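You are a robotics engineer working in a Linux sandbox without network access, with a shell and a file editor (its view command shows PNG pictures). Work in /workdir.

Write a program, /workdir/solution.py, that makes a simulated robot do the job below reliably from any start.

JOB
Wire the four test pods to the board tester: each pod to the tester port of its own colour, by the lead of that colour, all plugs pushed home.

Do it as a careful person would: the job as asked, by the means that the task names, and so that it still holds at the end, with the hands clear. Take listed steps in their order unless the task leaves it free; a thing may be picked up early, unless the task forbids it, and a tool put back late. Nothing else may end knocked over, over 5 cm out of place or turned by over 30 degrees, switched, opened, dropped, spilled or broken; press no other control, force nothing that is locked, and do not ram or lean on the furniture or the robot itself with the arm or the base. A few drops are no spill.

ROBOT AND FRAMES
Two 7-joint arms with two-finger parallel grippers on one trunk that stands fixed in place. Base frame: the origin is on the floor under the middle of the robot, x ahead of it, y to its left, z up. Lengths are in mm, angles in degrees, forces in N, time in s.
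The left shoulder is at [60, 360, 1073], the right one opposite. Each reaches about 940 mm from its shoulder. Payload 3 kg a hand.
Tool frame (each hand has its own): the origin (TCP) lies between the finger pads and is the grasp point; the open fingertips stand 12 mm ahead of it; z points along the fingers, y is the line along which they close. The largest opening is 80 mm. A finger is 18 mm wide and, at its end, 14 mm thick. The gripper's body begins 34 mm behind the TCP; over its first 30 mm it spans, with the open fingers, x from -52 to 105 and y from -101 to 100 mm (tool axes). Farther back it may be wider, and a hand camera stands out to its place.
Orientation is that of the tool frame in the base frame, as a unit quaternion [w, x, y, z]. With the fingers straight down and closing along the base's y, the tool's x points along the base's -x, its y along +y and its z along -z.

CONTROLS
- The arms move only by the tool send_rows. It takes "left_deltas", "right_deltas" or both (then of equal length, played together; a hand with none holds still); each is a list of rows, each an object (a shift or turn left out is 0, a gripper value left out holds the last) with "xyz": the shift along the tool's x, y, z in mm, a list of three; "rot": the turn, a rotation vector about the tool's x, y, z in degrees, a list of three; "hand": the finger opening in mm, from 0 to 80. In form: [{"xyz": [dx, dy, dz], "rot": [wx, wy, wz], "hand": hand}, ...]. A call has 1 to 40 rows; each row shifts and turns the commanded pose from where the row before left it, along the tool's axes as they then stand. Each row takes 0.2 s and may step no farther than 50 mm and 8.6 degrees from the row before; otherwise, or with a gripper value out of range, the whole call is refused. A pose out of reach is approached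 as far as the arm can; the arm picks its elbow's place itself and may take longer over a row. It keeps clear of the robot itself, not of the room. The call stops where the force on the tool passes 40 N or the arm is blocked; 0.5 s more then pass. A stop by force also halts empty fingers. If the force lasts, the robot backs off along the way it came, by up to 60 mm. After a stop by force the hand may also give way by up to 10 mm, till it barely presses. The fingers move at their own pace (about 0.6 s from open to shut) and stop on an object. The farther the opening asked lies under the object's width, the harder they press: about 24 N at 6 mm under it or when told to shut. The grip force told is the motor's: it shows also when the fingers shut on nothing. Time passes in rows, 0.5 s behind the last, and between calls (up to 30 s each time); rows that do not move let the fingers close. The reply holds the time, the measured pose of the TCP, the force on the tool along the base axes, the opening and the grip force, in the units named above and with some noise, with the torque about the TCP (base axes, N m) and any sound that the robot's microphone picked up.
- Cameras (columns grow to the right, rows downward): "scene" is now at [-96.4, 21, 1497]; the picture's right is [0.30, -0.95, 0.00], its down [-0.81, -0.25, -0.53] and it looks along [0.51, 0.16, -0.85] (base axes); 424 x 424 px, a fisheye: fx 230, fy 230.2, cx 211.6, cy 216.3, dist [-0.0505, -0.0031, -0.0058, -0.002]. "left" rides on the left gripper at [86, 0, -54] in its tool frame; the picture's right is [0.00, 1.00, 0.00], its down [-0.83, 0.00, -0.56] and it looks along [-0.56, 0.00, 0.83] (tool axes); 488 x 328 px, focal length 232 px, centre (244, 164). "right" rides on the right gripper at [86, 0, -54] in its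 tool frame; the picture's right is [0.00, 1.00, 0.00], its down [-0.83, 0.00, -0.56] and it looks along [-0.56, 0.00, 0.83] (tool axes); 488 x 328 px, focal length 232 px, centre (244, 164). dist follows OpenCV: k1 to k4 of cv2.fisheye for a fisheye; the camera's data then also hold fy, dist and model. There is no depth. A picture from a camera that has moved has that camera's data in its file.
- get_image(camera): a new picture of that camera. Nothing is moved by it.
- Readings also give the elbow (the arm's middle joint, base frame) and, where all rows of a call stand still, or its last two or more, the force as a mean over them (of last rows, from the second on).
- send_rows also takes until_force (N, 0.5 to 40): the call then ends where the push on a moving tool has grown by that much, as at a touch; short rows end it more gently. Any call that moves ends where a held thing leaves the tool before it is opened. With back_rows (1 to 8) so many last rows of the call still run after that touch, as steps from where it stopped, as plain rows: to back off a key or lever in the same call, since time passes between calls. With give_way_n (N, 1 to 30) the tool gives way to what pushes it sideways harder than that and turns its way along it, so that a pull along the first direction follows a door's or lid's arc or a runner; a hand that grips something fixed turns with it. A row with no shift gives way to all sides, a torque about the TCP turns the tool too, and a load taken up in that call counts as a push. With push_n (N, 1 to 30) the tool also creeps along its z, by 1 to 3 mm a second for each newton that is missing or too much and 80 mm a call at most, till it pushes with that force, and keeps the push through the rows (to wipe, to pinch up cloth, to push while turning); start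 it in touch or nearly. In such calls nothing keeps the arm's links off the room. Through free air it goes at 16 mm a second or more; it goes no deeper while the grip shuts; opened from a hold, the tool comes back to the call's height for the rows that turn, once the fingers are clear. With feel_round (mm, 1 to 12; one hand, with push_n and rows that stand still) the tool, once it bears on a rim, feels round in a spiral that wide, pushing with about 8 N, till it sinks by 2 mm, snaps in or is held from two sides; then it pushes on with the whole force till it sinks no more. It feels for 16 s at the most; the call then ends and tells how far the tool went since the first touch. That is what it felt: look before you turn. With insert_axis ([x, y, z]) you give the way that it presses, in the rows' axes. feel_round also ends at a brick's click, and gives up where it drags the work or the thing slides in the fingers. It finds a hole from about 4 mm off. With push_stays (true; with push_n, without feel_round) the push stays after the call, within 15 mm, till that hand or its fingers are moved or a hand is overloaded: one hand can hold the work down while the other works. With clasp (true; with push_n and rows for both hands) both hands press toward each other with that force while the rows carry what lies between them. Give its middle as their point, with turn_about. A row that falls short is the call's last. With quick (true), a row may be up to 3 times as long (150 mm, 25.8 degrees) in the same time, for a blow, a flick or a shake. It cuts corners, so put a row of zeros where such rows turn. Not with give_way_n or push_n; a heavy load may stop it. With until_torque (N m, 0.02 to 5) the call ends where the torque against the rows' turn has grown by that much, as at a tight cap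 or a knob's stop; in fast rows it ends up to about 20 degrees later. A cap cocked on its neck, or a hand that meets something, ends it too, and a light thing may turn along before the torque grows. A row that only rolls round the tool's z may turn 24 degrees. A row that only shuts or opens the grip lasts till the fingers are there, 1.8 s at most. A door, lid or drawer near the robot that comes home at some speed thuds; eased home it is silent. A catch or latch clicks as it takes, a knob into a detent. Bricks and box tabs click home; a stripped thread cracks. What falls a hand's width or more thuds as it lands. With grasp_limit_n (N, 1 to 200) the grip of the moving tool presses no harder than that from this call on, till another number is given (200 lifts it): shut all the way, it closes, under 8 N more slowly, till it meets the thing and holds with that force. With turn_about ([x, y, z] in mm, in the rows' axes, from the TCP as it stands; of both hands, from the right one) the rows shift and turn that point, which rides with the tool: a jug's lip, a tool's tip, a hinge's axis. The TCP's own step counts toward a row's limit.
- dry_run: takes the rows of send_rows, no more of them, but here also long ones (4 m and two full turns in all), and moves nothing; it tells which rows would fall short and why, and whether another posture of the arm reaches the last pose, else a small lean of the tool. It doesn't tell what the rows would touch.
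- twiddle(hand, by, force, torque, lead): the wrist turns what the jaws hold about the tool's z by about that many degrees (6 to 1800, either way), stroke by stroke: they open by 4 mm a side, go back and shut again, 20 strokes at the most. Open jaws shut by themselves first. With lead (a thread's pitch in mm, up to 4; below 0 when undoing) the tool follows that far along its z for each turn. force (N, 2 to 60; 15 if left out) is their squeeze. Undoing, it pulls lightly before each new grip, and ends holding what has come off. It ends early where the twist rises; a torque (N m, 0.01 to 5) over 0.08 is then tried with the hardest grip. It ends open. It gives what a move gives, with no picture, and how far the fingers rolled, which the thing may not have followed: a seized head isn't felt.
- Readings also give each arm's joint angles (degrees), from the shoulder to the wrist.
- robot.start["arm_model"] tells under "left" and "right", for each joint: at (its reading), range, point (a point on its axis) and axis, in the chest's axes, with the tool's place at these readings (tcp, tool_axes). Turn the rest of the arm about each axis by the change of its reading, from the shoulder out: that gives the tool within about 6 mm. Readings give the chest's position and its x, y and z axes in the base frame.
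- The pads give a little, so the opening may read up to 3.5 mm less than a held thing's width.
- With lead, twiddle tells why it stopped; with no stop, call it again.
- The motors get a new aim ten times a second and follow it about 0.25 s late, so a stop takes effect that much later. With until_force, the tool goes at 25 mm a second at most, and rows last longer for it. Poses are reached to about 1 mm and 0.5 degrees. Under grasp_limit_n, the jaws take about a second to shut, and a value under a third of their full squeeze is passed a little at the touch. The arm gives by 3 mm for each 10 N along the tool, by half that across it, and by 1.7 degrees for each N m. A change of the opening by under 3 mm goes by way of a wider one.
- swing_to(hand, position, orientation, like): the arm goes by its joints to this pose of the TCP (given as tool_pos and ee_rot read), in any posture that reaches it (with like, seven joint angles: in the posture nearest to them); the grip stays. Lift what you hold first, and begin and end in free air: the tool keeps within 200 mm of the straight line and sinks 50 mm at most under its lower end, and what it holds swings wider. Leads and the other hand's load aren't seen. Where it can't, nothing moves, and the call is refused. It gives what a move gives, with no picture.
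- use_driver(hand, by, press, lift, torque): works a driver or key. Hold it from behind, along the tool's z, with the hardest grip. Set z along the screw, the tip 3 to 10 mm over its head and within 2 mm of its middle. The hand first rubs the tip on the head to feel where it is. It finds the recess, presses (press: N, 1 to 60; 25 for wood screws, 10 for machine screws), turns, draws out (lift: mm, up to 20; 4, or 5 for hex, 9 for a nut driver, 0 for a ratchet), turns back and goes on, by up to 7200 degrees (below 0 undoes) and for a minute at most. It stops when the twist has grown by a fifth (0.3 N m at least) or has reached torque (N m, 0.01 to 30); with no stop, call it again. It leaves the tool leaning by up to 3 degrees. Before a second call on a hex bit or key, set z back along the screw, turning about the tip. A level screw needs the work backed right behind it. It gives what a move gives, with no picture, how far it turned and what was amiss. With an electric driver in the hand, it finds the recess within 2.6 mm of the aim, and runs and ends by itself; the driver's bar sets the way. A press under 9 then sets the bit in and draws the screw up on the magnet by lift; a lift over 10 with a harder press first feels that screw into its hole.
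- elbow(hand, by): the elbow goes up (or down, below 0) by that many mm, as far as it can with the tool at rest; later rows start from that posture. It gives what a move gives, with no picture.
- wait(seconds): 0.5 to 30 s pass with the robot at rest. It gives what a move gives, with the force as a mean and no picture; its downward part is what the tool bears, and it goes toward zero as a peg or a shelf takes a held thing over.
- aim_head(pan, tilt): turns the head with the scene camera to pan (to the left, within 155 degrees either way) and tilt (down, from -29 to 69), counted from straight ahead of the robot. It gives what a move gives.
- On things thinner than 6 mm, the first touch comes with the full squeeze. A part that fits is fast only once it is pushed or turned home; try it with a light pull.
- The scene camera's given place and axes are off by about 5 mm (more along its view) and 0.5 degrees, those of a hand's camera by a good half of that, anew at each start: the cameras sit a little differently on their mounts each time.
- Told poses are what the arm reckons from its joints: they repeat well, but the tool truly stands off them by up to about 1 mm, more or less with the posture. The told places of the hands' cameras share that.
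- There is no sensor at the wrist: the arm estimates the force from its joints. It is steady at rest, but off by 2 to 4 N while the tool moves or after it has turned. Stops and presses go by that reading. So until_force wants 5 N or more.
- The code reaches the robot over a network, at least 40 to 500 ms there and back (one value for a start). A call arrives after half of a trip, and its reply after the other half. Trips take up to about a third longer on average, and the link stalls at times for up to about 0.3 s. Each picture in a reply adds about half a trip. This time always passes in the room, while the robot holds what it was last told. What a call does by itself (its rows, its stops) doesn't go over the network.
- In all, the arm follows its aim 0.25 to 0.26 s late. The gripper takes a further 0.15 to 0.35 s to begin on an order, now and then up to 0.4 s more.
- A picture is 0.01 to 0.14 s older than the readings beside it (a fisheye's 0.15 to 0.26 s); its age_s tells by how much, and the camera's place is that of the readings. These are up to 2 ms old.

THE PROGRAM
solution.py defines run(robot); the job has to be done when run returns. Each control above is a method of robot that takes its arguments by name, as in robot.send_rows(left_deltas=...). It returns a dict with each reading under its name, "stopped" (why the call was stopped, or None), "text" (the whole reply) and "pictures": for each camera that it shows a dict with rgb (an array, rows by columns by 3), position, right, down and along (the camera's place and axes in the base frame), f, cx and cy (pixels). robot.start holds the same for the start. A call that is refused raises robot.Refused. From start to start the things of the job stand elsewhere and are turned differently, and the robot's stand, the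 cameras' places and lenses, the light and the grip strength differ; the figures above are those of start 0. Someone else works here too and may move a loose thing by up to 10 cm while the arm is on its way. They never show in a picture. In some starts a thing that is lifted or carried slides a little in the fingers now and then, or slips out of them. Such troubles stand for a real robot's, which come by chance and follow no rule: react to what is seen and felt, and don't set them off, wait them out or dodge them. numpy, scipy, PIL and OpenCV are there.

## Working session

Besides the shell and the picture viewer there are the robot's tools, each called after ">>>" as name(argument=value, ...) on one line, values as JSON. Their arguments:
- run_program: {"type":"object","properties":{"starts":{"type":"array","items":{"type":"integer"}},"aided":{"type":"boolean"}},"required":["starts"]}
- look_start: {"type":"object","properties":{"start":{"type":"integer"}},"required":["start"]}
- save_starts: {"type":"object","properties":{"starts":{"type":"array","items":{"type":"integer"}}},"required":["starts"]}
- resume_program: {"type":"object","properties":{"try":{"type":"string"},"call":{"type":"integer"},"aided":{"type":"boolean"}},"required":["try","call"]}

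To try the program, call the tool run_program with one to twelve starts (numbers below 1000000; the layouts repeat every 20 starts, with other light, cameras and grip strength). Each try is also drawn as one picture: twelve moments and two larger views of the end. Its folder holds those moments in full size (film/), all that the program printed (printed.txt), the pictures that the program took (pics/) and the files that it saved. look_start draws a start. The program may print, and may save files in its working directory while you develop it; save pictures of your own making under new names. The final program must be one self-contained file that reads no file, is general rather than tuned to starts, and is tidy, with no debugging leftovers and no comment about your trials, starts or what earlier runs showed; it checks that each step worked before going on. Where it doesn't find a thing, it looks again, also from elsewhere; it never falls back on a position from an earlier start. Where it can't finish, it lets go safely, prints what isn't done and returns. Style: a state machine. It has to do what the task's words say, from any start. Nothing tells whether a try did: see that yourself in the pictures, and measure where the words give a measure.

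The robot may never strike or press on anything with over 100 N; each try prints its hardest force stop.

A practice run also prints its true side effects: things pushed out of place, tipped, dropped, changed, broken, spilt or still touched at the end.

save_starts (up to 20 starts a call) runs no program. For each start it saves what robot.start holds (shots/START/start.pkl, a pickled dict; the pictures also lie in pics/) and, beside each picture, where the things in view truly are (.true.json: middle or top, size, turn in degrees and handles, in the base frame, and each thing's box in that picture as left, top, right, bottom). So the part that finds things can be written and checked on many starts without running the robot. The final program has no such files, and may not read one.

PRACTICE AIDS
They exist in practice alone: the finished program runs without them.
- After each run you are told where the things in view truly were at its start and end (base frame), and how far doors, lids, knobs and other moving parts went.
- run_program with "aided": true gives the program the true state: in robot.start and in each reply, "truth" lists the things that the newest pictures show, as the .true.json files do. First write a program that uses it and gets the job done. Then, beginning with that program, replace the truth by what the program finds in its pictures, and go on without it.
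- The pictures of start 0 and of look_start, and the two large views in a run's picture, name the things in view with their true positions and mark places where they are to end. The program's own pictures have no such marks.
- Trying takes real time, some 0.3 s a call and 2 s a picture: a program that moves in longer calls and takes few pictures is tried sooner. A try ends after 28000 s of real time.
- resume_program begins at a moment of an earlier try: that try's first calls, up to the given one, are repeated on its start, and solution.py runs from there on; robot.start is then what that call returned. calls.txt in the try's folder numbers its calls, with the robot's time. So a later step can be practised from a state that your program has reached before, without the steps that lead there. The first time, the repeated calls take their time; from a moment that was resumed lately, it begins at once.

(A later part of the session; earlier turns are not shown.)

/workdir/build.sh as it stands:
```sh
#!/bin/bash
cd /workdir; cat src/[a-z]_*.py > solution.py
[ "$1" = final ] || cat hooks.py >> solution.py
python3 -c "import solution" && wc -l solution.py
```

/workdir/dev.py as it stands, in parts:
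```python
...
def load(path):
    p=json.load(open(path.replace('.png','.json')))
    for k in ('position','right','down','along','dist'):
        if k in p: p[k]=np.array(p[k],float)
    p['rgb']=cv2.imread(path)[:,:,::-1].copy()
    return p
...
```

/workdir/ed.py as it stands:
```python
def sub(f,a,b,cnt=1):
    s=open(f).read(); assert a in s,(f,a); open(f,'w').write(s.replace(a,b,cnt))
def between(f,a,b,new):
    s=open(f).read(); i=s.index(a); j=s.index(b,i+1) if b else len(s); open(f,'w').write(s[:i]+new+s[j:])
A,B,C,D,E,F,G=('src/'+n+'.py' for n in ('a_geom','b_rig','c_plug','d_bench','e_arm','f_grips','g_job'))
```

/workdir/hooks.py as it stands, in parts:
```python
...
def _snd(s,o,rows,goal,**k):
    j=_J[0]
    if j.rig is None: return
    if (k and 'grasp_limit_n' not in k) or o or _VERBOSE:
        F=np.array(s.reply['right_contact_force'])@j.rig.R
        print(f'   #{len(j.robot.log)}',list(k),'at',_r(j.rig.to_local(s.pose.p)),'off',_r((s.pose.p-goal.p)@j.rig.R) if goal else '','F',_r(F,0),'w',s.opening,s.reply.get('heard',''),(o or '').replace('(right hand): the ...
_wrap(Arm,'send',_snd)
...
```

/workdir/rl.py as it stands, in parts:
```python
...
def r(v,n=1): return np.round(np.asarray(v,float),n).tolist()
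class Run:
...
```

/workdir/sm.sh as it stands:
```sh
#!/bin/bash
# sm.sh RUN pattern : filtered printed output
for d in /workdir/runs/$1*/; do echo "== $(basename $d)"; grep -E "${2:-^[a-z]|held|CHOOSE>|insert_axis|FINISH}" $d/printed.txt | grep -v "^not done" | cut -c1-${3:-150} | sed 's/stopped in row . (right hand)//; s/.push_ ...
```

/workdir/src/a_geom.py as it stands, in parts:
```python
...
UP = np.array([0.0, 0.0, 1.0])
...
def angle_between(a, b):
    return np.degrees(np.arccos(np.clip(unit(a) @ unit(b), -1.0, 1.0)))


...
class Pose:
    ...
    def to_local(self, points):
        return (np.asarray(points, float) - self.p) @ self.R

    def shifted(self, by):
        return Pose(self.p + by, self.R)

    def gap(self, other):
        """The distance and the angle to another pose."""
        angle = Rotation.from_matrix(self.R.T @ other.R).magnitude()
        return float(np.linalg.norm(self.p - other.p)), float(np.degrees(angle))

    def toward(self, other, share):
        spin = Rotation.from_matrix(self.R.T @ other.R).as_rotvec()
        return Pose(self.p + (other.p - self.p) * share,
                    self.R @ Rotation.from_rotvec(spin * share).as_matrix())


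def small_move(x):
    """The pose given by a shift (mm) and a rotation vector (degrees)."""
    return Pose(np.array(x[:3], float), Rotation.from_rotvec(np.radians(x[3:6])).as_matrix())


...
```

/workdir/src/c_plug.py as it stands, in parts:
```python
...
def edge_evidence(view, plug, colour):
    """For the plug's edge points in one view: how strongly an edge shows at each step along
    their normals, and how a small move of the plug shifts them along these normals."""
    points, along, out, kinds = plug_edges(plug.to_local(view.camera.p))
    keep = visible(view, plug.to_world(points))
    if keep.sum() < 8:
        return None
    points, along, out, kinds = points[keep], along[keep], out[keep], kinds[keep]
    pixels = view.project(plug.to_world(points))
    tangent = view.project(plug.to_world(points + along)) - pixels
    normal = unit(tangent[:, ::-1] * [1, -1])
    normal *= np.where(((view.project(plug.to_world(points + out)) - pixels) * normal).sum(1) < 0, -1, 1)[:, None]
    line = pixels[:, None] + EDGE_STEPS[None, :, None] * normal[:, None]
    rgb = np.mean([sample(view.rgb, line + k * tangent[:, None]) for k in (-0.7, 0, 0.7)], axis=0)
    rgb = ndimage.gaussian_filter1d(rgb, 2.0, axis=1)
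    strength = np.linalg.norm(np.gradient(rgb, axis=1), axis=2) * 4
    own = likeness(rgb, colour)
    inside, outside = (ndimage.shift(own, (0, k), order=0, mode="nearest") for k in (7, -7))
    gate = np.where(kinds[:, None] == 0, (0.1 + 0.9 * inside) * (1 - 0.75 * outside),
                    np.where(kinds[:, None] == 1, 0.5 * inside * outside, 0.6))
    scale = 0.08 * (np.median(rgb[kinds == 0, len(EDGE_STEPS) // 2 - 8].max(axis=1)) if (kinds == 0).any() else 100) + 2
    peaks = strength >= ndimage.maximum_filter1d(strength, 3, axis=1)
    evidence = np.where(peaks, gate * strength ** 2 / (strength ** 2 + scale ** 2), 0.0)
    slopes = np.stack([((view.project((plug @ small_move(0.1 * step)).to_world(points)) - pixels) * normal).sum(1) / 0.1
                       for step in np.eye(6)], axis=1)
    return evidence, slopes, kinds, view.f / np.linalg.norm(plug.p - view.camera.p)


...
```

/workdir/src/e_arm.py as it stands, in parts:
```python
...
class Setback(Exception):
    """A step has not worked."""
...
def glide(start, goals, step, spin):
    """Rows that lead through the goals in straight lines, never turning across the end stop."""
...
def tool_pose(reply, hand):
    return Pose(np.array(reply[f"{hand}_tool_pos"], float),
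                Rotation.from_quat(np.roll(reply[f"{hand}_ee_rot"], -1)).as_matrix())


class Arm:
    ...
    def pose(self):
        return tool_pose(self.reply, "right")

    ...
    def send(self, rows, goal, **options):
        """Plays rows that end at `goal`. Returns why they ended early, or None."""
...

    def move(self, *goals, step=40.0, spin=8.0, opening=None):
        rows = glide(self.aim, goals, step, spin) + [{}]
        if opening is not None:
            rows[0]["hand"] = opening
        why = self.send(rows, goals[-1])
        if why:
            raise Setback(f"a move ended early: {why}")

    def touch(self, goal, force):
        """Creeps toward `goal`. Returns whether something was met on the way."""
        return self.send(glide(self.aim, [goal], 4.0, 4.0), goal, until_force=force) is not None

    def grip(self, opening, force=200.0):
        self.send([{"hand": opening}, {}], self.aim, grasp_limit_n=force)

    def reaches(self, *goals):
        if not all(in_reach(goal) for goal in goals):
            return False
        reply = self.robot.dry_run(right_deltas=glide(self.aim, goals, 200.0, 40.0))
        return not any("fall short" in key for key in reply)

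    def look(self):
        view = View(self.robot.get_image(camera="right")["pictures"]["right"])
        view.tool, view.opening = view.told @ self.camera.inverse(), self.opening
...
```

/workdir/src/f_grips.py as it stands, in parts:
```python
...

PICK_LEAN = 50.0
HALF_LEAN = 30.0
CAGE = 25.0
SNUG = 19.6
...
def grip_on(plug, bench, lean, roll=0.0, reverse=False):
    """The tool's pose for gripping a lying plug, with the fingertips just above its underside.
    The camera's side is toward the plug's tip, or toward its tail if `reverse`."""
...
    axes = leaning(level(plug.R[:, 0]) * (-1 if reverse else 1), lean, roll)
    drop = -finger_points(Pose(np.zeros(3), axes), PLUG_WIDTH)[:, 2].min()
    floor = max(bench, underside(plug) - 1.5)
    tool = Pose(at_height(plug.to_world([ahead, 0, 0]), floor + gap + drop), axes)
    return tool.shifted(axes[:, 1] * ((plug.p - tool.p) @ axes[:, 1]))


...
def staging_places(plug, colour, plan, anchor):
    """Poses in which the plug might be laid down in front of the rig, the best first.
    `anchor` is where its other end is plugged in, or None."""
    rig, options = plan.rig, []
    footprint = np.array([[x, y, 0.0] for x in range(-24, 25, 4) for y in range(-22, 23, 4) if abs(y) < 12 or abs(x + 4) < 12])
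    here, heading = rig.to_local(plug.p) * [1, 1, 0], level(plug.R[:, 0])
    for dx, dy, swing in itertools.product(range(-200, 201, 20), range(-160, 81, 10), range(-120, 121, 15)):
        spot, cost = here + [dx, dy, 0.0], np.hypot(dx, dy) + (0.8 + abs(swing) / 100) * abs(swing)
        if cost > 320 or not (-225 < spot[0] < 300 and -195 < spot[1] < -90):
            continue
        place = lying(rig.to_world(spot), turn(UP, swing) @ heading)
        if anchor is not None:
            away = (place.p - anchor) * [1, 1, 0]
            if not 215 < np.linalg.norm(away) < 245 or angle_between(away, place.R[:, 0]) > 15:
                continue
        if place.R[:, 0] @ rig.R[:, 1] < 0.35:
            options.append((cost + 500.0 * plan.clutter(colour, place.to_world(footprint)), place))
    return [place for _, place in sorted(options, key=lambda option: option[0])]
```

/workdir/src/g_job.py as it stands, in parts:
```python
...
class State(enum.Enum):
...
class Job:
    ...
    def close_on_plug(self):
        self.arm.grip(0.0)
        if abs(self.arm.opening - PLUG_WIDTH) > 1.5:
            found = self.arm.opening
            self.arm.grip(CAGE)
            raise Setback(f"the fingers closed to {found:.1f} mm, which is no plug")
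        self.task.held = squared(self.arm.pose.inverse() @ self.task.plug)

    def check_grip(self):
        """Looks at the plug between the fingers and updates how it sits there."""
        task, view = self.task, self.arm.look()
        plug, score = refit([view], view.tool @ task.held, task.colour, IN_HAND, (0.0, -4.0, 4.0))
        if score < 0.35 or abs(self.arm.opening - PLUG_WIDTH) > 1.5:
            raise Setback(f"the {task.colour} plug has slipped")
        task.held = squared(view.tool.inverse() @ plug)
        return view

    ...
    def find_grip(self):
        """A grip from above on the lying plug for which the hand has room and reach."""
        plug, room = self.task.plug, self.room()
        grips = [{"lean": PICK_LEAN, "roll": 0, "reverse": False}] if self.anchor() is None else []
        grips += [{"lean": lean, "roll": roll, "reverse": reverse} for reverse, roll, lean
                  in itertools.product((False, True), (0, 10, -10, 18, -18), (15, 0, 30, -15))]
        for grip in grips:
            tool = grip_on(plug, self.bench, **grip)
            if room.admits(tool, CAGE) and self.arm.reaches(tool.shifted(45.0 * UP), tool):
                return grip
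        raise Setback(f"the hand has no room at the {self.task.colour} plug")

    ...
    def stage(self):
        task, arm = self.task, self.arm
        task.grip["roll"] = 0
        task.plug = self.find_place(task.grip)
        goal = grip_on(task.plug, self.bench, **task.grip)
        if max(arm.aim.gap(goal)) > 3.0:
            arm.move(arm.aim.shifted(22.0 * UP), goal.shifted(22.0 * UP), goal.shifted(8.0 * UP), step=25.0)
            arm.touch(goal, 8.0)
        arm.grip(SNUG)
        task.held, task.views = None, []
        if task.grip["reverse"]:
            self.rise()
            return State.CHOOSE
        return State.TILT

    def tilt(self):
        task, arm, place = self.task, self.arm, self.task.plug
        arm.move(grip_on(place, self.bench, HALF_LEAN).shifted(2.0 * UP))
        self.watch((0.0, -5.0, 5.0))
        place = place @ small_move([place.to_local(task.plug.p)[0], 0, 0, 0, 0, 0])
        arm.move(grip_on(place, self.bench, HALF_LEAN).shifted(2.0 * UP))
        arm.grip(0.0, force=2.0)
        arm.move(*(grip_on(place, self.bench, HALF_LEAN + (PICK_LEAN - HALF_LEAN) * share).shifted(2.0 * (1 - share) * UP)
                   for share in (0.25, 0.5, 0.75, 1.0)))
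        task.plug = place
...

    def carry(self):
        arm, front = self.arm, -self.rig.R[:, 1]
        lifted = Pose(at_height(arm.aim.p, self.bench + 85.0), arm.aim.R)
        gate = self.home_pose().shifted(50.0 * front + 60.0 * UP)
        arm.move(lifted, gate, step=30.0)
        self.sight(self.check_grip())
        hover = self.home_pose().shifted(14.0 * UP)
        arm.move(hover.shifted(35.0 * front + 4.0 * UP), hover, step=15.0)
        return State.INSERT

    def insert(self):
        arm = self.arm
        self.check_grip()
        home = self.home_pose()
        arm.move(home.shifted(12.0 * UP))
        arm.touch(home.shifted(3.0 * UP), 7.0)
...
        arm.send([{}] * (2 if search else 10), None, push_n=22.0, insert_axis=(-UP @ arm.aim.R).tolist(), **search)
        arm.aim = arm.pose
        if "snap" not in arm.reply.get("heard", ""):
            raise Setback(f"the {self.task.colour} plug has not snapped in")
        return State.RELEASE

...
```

```bash
cd /workdir && ls runs | tail -3 && ./sm.sh 015 '^[a-z]|held|watch|CHOOSE>|STAGE>|insert_axis|FINISH|grip \{' 135
```

```text
013_start17
014_start17
015_start17
== 015_start17
CHOOSE>APPROACH #25 p12 t40 blue 2 [-192.0, -47.4, 5.6] [-90.0, -0.0, -1.0] 
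   watch p13 [0.6, 0.61] [-191.8, -47.5, 5.2] [-91.0, 5.0, 2.0] err[1.3, -0.4, 0.1] tilt 90
   grip {'lean': 15, 'roll': 0, 'reverse': False}
STAGE>TILT #35 p13 t56 blue 2 [-91.8, -107.5, 5.5] [-106.0, 0.0, 0.0] 
   watch p14 [0.28] [-91.8, -107.5, 5.5] [-106.0, 0.0, 0.0] err[-12.0, -0.9, -0.4] tilt 88
tilt: the blue plug is not where it was
CHOOSE>APPROACH #45 p17 t70 blue 2 [-104.5, -104.2, 4.9] [-95.0, -1.0, -2.0] 
   watch p18 [0.65, 0.67] [-104.4, -104.6, 6.4] [-95.0, 5.0, 2.0] err[0.9, -0.4, 0.4] tilt 88
   grip {'lean': 15, 'roll': 0, 'reverse': False}
STAGE>TILT #55 p18 t85 blue 2 [-84.4, -104.6, 5.5] [-110.0, 0.0, 0.0] 
   watch p19 [0.09] [-84.4, -104.6, 5.5] [-110.0, 0.0, 0.0] err[-19.7, -3.8, -0.4] tilt 88
tilt: the blue plug is not where it was
CHOOSE>APPROACH #65 p22 t98 blue 2 [-106.3, -101.2, 4.9] [-91.0, -2.0, -1.0] 
   watch p23 [0.62, 0.6] [-106.0, -101.5, 5.4] [-91.0, -0.0, 0.0] err[1.0, -0.8, -0.5] tilt 88
   grip {'lean': 15, 'roll': 0, 'reverse': False}
STAGE>TILT #75 p23 t117 blue 2 [-86.0, -111.5, 5.5] [-106.0, 0.0, 0.0] 
   watch p24 [0.29] [-86.0, -111.5, 5.5] [-106.0, 0.0, 0.0] err[-10.7, -0.7, -0.4] tilt 88
tilt: the blue plug is not where it was
CHOOSE>APPROACH #85 p27 t129 blue 2 [-97.7, -108.9, 5.3] [-94.0, -1.0, -0.0] 
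   watch p28 [0.67, 0.62] [-98.1, -109.1, 6.0] [-94.0, 2.0, 1.0] err[1.6, -0.1, 0.1] tilt 88
   grip {'lean': 15, 'roll': 0, 'reverse': False}
STAGE>TILT #95 p28 t147 blue 2 [-78.1, -109.1, 5.5] [-109.0, 0.0, 0.0] 
   watch p29 [0.29] [-78.1, -109.1, 5.5] [-109.0, 0.0, 0.0] err[-13.3, -0.3, -0.4] tilt 88
tilt: the blue plug is not where it was
CHOOSE>APPROACH #105 p32 t160 blue 2 [-99.2, -105.2, 4.9] [-96.0, -1.0, -1.0] 
   watch p33 [0.68, 0.68] [-98.9, -105.5, 5.8] [-97.0, 4.0, 1.0] err[1.2, -0.9, -0.2] tilt 89
   grip {'lean': 15, 'roll': 0, 'reverse': False}
STAGE>TILT #115 p33 t176 blue 2 [-98.9, -115.5, 5.5] [-97.0, 0.0, 0.0] 
   watch p34 [0.49, 0.48] [-100.0, -114.2, 4.5] [-94.0, 0.0, -1.0] err[0.8, -0.8, -0.5] tilt 90
   held p35 [0.51]  [-6.6, 0.7, 10.9] lean 49.6 w 16.4 err[-0.2, -0.6, -0.4] tilt 90
   held p36 [0.71]  [-6.5, 1.0, 11.1] lean 49.9 w 16.4 err[0.3, -1.1, 0.3] tilt 0
   held p37 [0.61]  [-6.5, 0.9, 11.3] lean 50.3 w 16.4 err[-0.6, -1.3, -0.6] tilt 0
   #129 [, 'feel_round'] at [-47.1, -3.0, 48.2] off  F [1.0, 0.0, 0.0] w 16.4 snap 
CHOOSE>APPROACH #138 p40 t211 blue 6 [198.0, -47.7, 4.6] [74.0, -2.0, 1.0] 
   watch p41 [0.7, 0.69] [198.5, -48.0, 5.5] [73.0, 5.0, -2.0] err[-1.2, 0.9, 0.7] tilt 90
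   grip {'lean': 15, 'roll': 0, 'reverse': False}
STAGE>TILT #148 p41 t226 blue 6 [138.5, -138.0, 5.5] [58.0, 0.0, 0.0] 
   watch p42 [0.42, 0.42] [139.8, -139.9, 6.5] [53.0, -5.0, -0.0] err[-1.1, 0.2, -0.5] tilt 84
   held p43 [0.5]  [-12.5, 0.8, 11.6] lean 49.6 w 16.4 err[-0.5, -0.6, -3.8] tilt 95
   held p44 [0.6]  [-12.4, 0.9, 11.1] lean 49.8 w 16.4 err[-0.7, -1.3, -3.5] tilt 5
   held p45 [0.55]  [-12.5, 1.0, 11.2] lean 49.8 w 16.4 err[-0.1, -1.1, -3.3] tilt 5
   #162 [, 'feel_round'] at [133.3, -7.9, 48.5] off  F [-1.0, 0.0, 0.0] w 16.4 snap stopped in row 2 (right hand
CHOOSE>APPROACH #171 p48 t265 yellow 5 [179.0, -87.8, 4.8] [90.0, -1.0, 2.0] 
   watch p49 [0.84, 0.84] [179.3, -87.7, 5.7] [90.0, 4.0, -1.0] err[-1.6, 1.0, 0.9] tilt 90
STAGE>TILT #181 p49 t281 yellow 5 [159.3, -107.7, 5.5] [105.0, 0.0, 0.0] 
   watch p50 [0.58, 0.58] [161.9, -106.0, 4.2] [108.0, -2.0, 0.0] err[-1.2, 0.6, -0.7] tilt 90
   held p51 [0.52]  [-8.8, 1.0, 11.7] lean 50.2 w 16.4 err[-0.2, -0.5, -0.6] tilt 91
   held p52 [0.71]  [-8.9, 0.9, 12.0] lean 50.3 w 16.4 err[0.2, -1.7, -0.2] tilt 2
   held p53 [0.62]  [-9.1, 1.0, 12.3] lean 50.5 w 16.4 err[-0.0, -1.3, -0.2] tilt 2
   #195 [] at [48.7, -3.0, 50.5] off  F [-0.0, -8.0, 22.0] w 16.4 snap 
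CHOOSE>APPROACH #204 p56 t315 yellow 1 [-167.6, -85.8, 5.1] [-57.0, -1.0, -3.0] 
   watch p57 [0.82, 0.82] [-167.0, -85.8, 5.5] [-57.0, 5.0, -0.0] err[0.3, -0.8, 0.5] tilt 90
   grip {'lean': 15, 'roll': 0, 'reverse': False}
STAGE>TILT #214 p57 t329 yellow 1 [-87.0, -175.8, 5.5] [-42.0, 0.0, 0.0] 
   watch p58 [0.19] [-87.0, -175.8, 5.5] [-42.0, 0.0, 0.0] err[-14.0, -2.0, -7.4] tilt 92
tilt: the yellow plug is not where it was
CHOOSE>APPROACH #224 p61 t340 yellow 1 [-95.9, -186.9, 6.4] [-13.0, -7.0, -3.0] 
   watch p62 [0.8, 0.83] [-95.6, -186.9, 7.1] [-13.0, -2.0, -0.0] err[-0.6, -1.1, 0.2] tilt 84
   grip {'lean': 15, 'roll': 0, 'reverse': False}
STAGE>TILT #234 p62 t354 yellow 1 [-95.6, -176.9, 5.5] [-28.0, 0.0, 0.0] 
   watch p63 [0.55, 0.56] [-97.3, -178.4, 7.8] [-22.0, -4.0, -2.0] err[-0.2, -1.3, -1.2] tilt 87
   held p64 [0.45]  [-10.6, 0.6, 11.0] lean 49.7 w 16.4 err[0.3, -1.4, -3.8] tilt 93
   held p65 [0.66]  [-10.4, 0.8, 10.5] lean 49.5 w 16.4 err[-0.3, -0.7, -2.6] tilt 3
   held p66 [0.57]  [-10.4, 0.9, 10.0] lean 49.2 w 16.4 err[-0.1, -0.9, -2.6] tilt 3
   #248 [, 'feel_round'] at [-131.7, -8.8, 45.8] off  F [0.0, -0.0, 3.0] w 16.4 snap stopped in row 2 (right han
CHOOSE>APPROACH #257 p69 t390 red 3 [213.7, -126.9, 5.4] [86.0, -2.0, 4.0] 
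   watch p70 [0.81, 0.77] [214.1, -127.2, 3.3] [86.0, -5.0, 5.0] err[-1.4, 0.2, -1.7] tilt 90
   grip {'lean': 50.0, 'roll': 0, 'reverse': False}
   held p71 [0.57]  [-6.5, 0.9, 12.8] lean 55.7 w 16.4 err[-0.7, -1.0, -2.1] tilt 89
   held p72 [0.65]  [-6.6, 0.8, 12.8] lean 55.4 w 16.4 err[-0.3, -1.9, -2.0] tilt 6
   held p73 [0.62]  [-6.5, 0.9, 12.6] lean 55.2 w 16.4 err[-0.1, -0.9, -2.3] tilt 5
   #271 [] at [-15.1, -2.2, 48.3] off  F [1.0, -4.0, 22.0] w 16.4 snap 
CHOOSE>APPROACH #280 p76 t427 red 0 [-129.3, -142.5, 5.1] [-8.0, -1.0, -1.0] 
   watch p77 [0.8, 0.8] [-128.9, -143.1, 6.5] [-7.0, 5.0, 0.0] err[0.2, -1.1, 1.5] tilt 90
   grip {'lean': 15, 'roll': 0, 'reverse': False}
STAGE>TILT #290 p77 t441 red 0 [-168.9, -153.1, 5.5] [-37.0, 0.0, 0.0] 
   watch p78 [0.61, 0.6] [-171.0, -154.0, 4.7] [-29.0, -0.0, 0.0] err[-0.4, -1.7, -0.2] tilt 90
   held p79 [0.66]  [-9.7, 0.9, 11.6] lean 50.4 w 16.4 err[0.1, -1.0, 0.7] tilt 90
   held p80 [0.76]  [-9.6, 1.0, 12.2] lean 50.6 w 16.4 err[0.3, -1.8, -0.2] tilt 1
   held p81 [0.79]  [-9.7, 1.0, 12.7] lean 51.1 w 16.4 err[0.2, -1.1, -0.9] tilt 1
   #304 [, 'feel_round'] at [-189.2, -14.0, 45.4] off  F [2.0, 1.0, 2.0] w 16.4 snap stopped in row 2 (right han
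CHOOSE>APPROACH #313 p84 t474 white 4 [-204.1, -184.4, 5.6] [-90.0, 1.0, 4.0] 
   watch p85 [0.75, 0.75] [-203.9, -184.6, 4.8] [-92.0, -2.0, 6.0] err[0.7, -0.5, 0.0] tilt 90
   grip {'lean': 50.0, 'roll': 0, 'reverse': False}
   held p86 [0.34]  [-5.2, -0.2, 10.4] lean 51.9 w 16.4 err[1.4, 0.3, -1.0] tilt 91
grip: the white plug has slipped
RECOVER>FINISH #320 p86 t485  
FINISH>DONE #320 p86 t485  
```

View /workdir/runs/015_start17/film.png

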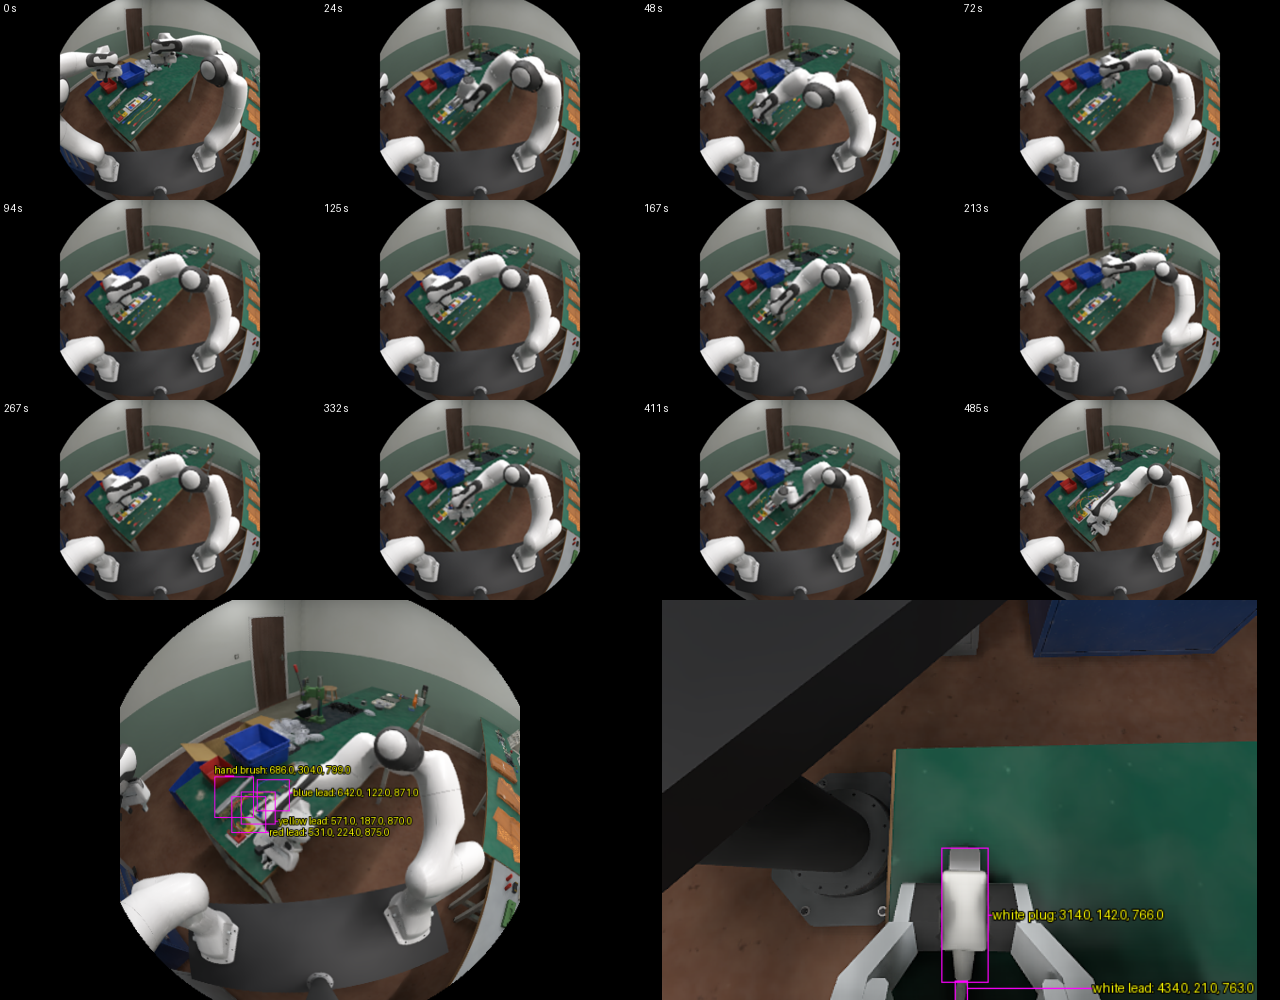

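```bash
cd /workdir
cat > t2.py <<'E'
from rl import *
R=Run(sys.argv[1]); aim=tool_pose(R.start,'right'); n=0
for i,(nm,k,o,p) in enumerate(R.log):
    if nm=='send_rows' and 'right_deltas' in k:
        a0=aim
        for row in k['right_deltas']: aim=aim@small_move([*row.get('xyz',[0,0,0]),*row.get('rot',[0,0,0])])
        P=tool_pose(o,'right'); 
        if R.rig.to_local(P.p)[2]<75 and int(sys.argv[2])<i<int(sys.argv[3]): print(i+1,len(k['right_deltas']),[q for q in k if q!='right_deltas'],'moved',r((aim.p-a0.p)@R.rig.R,0),'z',r(R.rig.to_local(P.p)[2]),'off',r((P.p-aim.p)@R.rig.R),r(P.gap(aim)[1]),'F',r(np.array(o['right_contact_force'])@R.rig.R,0),'STOP' if o['stopped'] else '')
        if o['stopped'] or 'push_n' in k: aim=P
E
python3 t2.py 015 195 306; python3 -c "
import pickle
s,l=pickle.load(open('/workdir/runs/015_start17/log.pkl','rb'))
print(l[284][2]['stopped']); print(l[303][2]['stopped']); print({k:v for k,v in l[303][2].items() if 'left' not in k and k not in ('text','truth','stopped')}); print([k for k in l[270][2] if 'left' not in k])"
```

```text
197 5 [] moved [0.0, -30.0, 3.0] z 41.1 off [0.5, 0.5, -12.4] 1.1 F [0.0, 0.0, 0.0] 
206 12 [] moved [3.0, -5.0, -125.0] z 29.8 off [0.5, 0.6, -11.5] 0.9 F [-1.0, -2.0, 0.0] 
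208 2 [] moved [1.0, 0.0, -9.0] z 21.3 off [0.8, 0.2, -11.0] 1.0 F [-1.0, -2.0, 1.0] 
209 4 ['until_force'] moved [-0.0, 0.0, -16.0] z 14.4 off [0.2, 0.9, -1.9] 0.9 F [1.0, -1.0, 1.0] STOP
210 2 ['grasp_limit_n'] moved [0.0, 0.0, 0.0] z 14.4 off [0.2, -0.1, 0.0] 0.0 F [1.0, -0.0, 0.0] 
212 8 [] moved [79.0, -90.0, 10.0] z 24.6 off [0.2, -0.2, 0.3] 0.3 F [1.0, 1.0, 0.0] 
213 2 ['until_force'] moved [0.0, 0.0, -8.0] z 17.5 off [0.6, 0.2, 1.2] 0.2 F [1.0, -1.0, 1.0] 
214 2 ['grasp_limit_n'] moved [0.0, 0.0, 0.0] z 16.4 off [-0.2, -0.3, 0.1] 0.2 F [1.0, -0.0, -1.0] 
215 3 [] moved [1.0, 1.0, 3.0] z 19.2 off [0.4, -0.2, 0.3] 0.5 F [2.0, -2.0, -2.0] 
217 2 ['grasp_limit_n'] moved [0.0, 0.0, 0.0] z 19.2 off [0.4, -0.1, 0.3] 0.4 F [2.0, -1.0, -1.0] 
226 12 [] moved [-266.0, -105.0, -125.0] z 41.4 off [0.1, -0.6, 0.1] 0.4 F [3.0, 1.0, -1.0] 
228 2 [] moved [0.0, 0.0, -9.0] z 32.5 off [0.0, -0.5, 0.1] 0.4 F [2.0, 1.0, -2.0] 
229 4 ['until_force'] moved [-0.0, 0.0, -16.0] z 17.5 off [-0.0, -0.3, 1.1] 0.4 F [-1.0, -1.0, 2.0] 
230 2 ['grasp_limit_n'] moved [0.0, 0.0, 0.0] z 17.3 off [-0.5, -0.4, 0.9] 0.5 F [-2.0, -0.0, 3.0] 
232 5 [] moved [1.0, 10.0, 8.0] z 24.4 off [0.6, -0.5, 0.1] 0.5 F [-1.0, -1.0, 0.0] 
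233 2 ['until_force'] moved [-0.0, -0.0, -8.0] z 17.3 off [0.4, -0.7, 1.0] 0.6 F [1.0, -1.0, 2.0] 
234 2 ['grasp_limit_n'] moved [0.0, 0.0, 0.0] z 16.2 off [0.2, -0.9, -0.1] 0.3 F [-0.0, 0.0, -0.0] 
235 3 [] moved [1.0, 1.0, 3.0] z 19.6 off [-0.1, -0.7, 0.7] 0.6 F [-0.0, -0.0, 1.0] 
237 2 [] moved [-1.0, -2.0, 0.0] z 19.4 off [0.2, -0.2, 0.5] 0.4 F [-0.0, -0.0, 0.0] 
238 2 ['grasp_limit_n'] moved [0.0, 0.0, 0.0] z 19.4 off [0.2, -0.2, 0.5] 0.4 F [-0.0, -0.0, 0.0] 
239 5 [] moved [1.0, 1.0, -3.0] z 17.1 off [0.3, -0.2, 1.1] 0.3 F [-0.0, -0.0, 3.0] 
240 2 ['grasp_limit_n'] moved [0.0, 0.0, 0.0] z 17.0 off [0.1, -0.1, 1.0] 0.3 F [1.0, -0.0, 4.0] 
244 8 [] moved [1.0, 51.0, -46.0] z 60.0 off [-0.6, -0.2, -0.4] 0.3 F [-1.0, 2.0, 0.0] 
246 2 [] moved [0.0, 0.0, -2.0] z 57.7 off [-0.4, -0.6, -0.7] 0.5 F [-1.0, 2.0, 1.0] 
247 3 ['until_force'] moved [-0.0, 0.0, -9.0] z 55.4 off [-0.4, -0.6, 6.0] 0.5 F [0.0, 0.0, -0.0] STOP
248 2 ['push_n', 'insert_axis', 'feel_round'] moved [0.0, 0.0, 0.0] z 45.8 off [-0.6, 1.8, -9.6] 1.9 F [0.0, -0.0, 3.0] STOP
249 2 ['grasp_limit_n'] moved [0.0, 0.0, 0.0] z 45.8 off [0.0, 0.0, 0.0] 0.0 F [-1.0, 0.0, 1.0] 
250 5 [] moved [-0.0, -30.0, 3.0] z 48.6 off [0.1, 0.5, -0.2] 0.0 F [0.0, 1.0, -1.0] 
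259 20 [] moved [38.0, -47.0, -125.0] z 42.1 off [0.3, 0.7, 1.1] 0.4 F [2.0, 2.0, -4.0] 
261 2 [] moved [0.0, -0.0, -9.0] z 32.7 off [0.1, 1.0, 0.7] 0.5 F [3.0, 1.0, -4.0] 
262 4 ['until_force'] moved [-0.0, 0.0, -16.0] z 16.7 off [0.3, 1.2, 0.7] 0.5 F [-1.0, -1.0, -0.0] 
263 2 ['grasp_limit_n'] moved [0.0, 0.0, 0.0] z 17.1 off [0.3, 1.1, 1.1] 0.3 F [-1.0, -1.0, -1.0] 
267 7 [] moved [0.0, 50.0, -46.0] z 62.1 off [0.2, 0.8, -0.5] 0.3 F [-3.0, -2.0, 4.0] 
269 2 [] moved [0.0, 0.0, -2.0] z 60.8 off [0.2, 0.3, 0.3] 0.4 F [-3.0, -2.0, 4.0] 
270 3 ['until_force'] moved [-0.0, -0.0, -9.0] z 54.2 off [-0.3, 1.7, 2.7] 0.3 F [0.0, 0.0, 5.0] 
271 10 ['push_n', 'insert_axis'] moved [0.0, 0.0, 0.0] z 48.3 off [-0.2, 1.5, -3.2] 0.8 F [1.0, -4.0, 22.0] 
272 2 ['grasp_limit_n'] moved [0.0, 0.0, 0.0] z 48.3 off [0.1, -0.2, 0.0] 0.0 F [1.0, -0.0, 0.0] 
273 5 [] moved [-0.0, -30.0, 3.0] z 39.5 off [0.7, -0.5, -11.8] 0.7 F [0.0, 1.0, 1.0] 
282 12 [] moved [-300.0, -61.0, -125.0] z 30.8 off [-0.2, -0.8, -10.5] 0.9 F [1.0, 0.0, 1.0] 
284 2 [] moved [0.0, -1.0, -9.0] z 22.0 off [0.1, -0.8, -10.3] 0.8 F [1.0, 0.0, 0.0] 
285 4 ['until_force'] moved [-0.0, 0.0, -16.0] z 14.1 off [0.6, -0.8, -2.2] 0.8 F [-0.0, 0.0, 1.0] STOP
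286 2 ['grasp_limit_n'] moved [0.0, 0.0, 0.0] z 14.1 off [0.0, 0.0, 0.0] 0.1 F [-0.0, -0.0, 0.0] 
288 7 [] moved [-40.0, -10.0, 10.0] z 24.2 off [-0.6, -0.3, -0.1] 0.5 F [-1.0, -2.0, -2.0] 
289 2 ['until_force'] moved [-0.0, -0.0, -8.0] z 16.5 off [-0.4, -0.6, 0.2] 0.5 F [0.0, 0.0, 1.0] 
290 2 ['grasp_limit_n'] moved [0.0, 0.0, 0.0] z 16.6 off [-0.3, -0.6, 0.3] 0.3 F [0.0, 0.0, 1.0] 
291 3 [] moved [1.0, 1.0, 3.0] z 19.2 off [-0.9, -0.3, 0.3] 0.2 F [-0.0, 0.0, 0.0] 
293 2 [] moved [-1.0, -2.0, 0.0] z 18.9 off [-0.2, -0.8, 0.0] 0.2 F [-0.0, 1.0, 1.0] 
294 2 ['grasp_limit_n'] moved [0.0, 0.0, 0.0] z 19.1 off [-0.0, -0.5, 0.2] 0.3 F [0.0, 0.0, 1.0] 
295 5 [] moved [1.0, 1.0, -3.0] z 17.2 off [-0.7, 0.1, 1.2] 0.3 F [2.0, 0.0, 4.0] 
296 2 ['grasp_limit_n'] moved [0.0, 0.0, 0.0] z 17.2 off [-0.6, -0.3, 1.2] 0.4 F [-0.0, -0.0, 5.0] 
300 7 [] moved [0.0, 49.0, -46.0] z 59.8 off [-0.9, -0.3, 0.2] 0.3 F [-1.0, 1.0, 1.0] 
302 2 [] moved [0.0, -1.0, -2.0] z 57.8 off [-1.6, -0.2, 0.1] 0.3 F [-1.0, 1.0, 1.0] 
303 3 ['until_force'] moved [-0.0, 0.0, -9.0] z 52.2 off [-0.7, -0.3, 3.5] 0.3 F [1.0, 0.0, 0.0] STOP
304 2 ['push_n', 'insert_axis', 'feel_round'] moved [0.0, 0.0, 0.0] z 45.4 off [0.1, -1.0, -6.8] 1.5 F [2.0, 1.0, 2.0] STOP
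305 2 ['grasp_limit_n'] moved [0.0, 0.0, 0.0] z 45.3 off [-0.1, -0.1, -0.1] 0.0 F [1.0, 1.0, 1.0] 
306 5 [] moved [0.0, -30.0, 3.0] z 48.0 off [0.1, 0.9, -0.4] 0.0 F [1.0, 1.0, 1.0] 
stopped in row 4 (right hand): the force on the tool changed by as much as was asked; the commanded pose now lies on the row's line, as far along as the tool got
stopped in row 2 (right hand): it sank and bears again, or is held from two sides; the commanded pose is now the measured one
{'time_s': 462.9, 'right_tool_pos': [443.6, 253.4, 805.5], 'right_ee_rot': [0.318, -0.358, 0.868, 0.132], 'right_contact_force': [2.1, -0.3, 1.7], 'right_mean force': [0.33, -1.96, 10.74], 'right_torque': [0.0, 0.14, 0.2], 'right_width': 16.4, 'right_finger_force': 26.0, 'right_joint angles': [34.3, 50.0, 22.7, 95.3, -107.0, 16.6, 99.8], 'right_elbow': [282.1, -170.1, 1217.8], "right joints allow a turn about the tool's z of": [20.0, -360.0], 'the right tool went since the first touch': [-0.3, -0.6, -6.5], 'chest position': [0.1, 0.1, 1073.2], 'chest axes': [[1.0, 0.0, 0.0], [0.0, 1.0, 0.0], [0.0, 0.0, 1.0]], 'head pan, tilt': [-7.8, 46.3], 'heard': 'snap', 'stopped in row 2 (right hand)': 'it sank and bears again, or is held from two sides; the commanded pose is now the measured one'}
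['stopped', 'text', 'time_s', 'right_tool_pos', 'right_ee_rot', 'right_contact_force', 'right_mean force', 'right_torque', 'right_width', 'right_finger_force', 'right_joint angles', 'right_elbow', "right joints allow a turn about the tool's z of", 'chest position', 'chest axes', 'head pan, tilt', 'heard', 'truth']
```

```bash
cd /workdir
python3 - <<'E'
from ed import *
between(E,'    def move(','    def grip(','''    def move(self, *goals, step=40.0, spin=8.0, opening=None):
        """Goes through free air. A miss means that the robot aims elsewhere, and is made up for."""
        for _ in range(2):
            rows = glide(self.aim, goals, step, spin) + [{}]
            if opening is not None:
                rows[0]["hand"] = opening
            why = self.send(rows, goals[-1])
            if why:
                raise Setback(f"a move ended early: {why}")
            if self.pose.gap(self.aim)[0] < 4.0 or np.linalg.norm(self.reply["right_contact_force"]) > 7.0:
                return
            self.aim, goals = self.pose, goals[-1:]

    def touch(self, goal, force):
        """Creeps to `goal`, allowing for the arm's present lag. Returns whether something was met."""
        start, goal = self.aim, goal.shifted(self.aim.p - self.pose.p)
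        met = self.send(glide(start, [goal], 4.0, 4.0) + [{}], goal, until_force=force) is not None
        if met:
            way = goal.p - start.p
            self.aim = start.toward(goal, (self.pose.p - start.p) @ way / (way @ way + 1e-9))
        return met

''')
sub(F,'PICK_LEAN = 50.0\nHALF_LEAN = 30.0\n','PICK_LEAN = 50.0\n')
sub(F,'ahead, gap = (np.interp(lean, (0.0, PICK_LEAN), ends) for ends in ((-1.0, -5.0), (2.5, 1.2)))','ahead, gap = (np.interp(lean, (0.0, 30.0, PICK_LEAN), ends) for ends in ((1.5, -2.0, -5.0), (5.0, 3.8, 1.2)))')
sub(F,'215 < np.linalg.norm(away) < 245 or angle_between(away, place.R[:, 0]) > 15','190 < np.linalg.norm(away) < 250 or angle_between(away, place.R[:, 0]) > 30')
sub(G,'(15, 0, 30, -15))]','(30, 15, 0, -15))]')
sub(G,'''for reverse, roll, lean
                  in itertools.product((False, True), (0, 10, -10, 18, -18), (30, 15, 0, -15))]''','''for reverse, lean, roll
                  in itertools.product((False, True), (30, 15, 0, -15), (0, 10, -10, 18, -18))]''')
between(G,'        arm.grip(SNUG)\n        task.held, task.views','    def carry','''        if task.grip["reverse"]:
            return State.RECOVER
        return State.TILT

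    def tilt(self):
        task, arm = self.task, self.arm
        arm.grip(0.0, force=2.0)
        leans = np.linspace(task.grip["lean"], PICK_LEAN, 2 + int((PICK_LEAN - task.grip["lean"]) / 6))[1:]
        arm.move(*(grip_on(task.plug, self.bench, lean) for lean in leans))
        self.close_on_plug()
        self.check_grip()
        return State.CARRY

''')
sub(G,'''        search = {} if arm.pose.p[2] < home.p[2] + 6.5 else {"feel_round": 4.0}
        arm.send([{}] * (2 if search else 10), None, push_n=22.0, insert_axis=(-UP @ arm.aim.R).tolist(), **search)
''','''        arm.send([{}] * 2, None, push_n=22.0, feel_round=4.0, insert_axis=(-UP @ arm.aim.R).tolist())
''')
sub(G,'arm.touch(home.shifted(3.0 * UP), 7.0)','arm.touch(home.shifted(5.0 * UP), 7.0)')
sub(G,'''(0.0, -4.0, 4.0))
        if score < 0.35 or abs''','''(0.0, -4.0, 4.0, 8.0))
        if score < 0.25 or abs''')
sub(C,'(1 - 0.75 * outside)','(1 - (0.4 if colour == "white" else 0.75) * outside)')
sub('hooks.py',"(o or '').replace(","(o or '').replace('it sank and bears again, or is held from two sides; the commanded pose is now the measured one','sank').replace(")
E
./build.sh
```

```text
1173 solution.py
```

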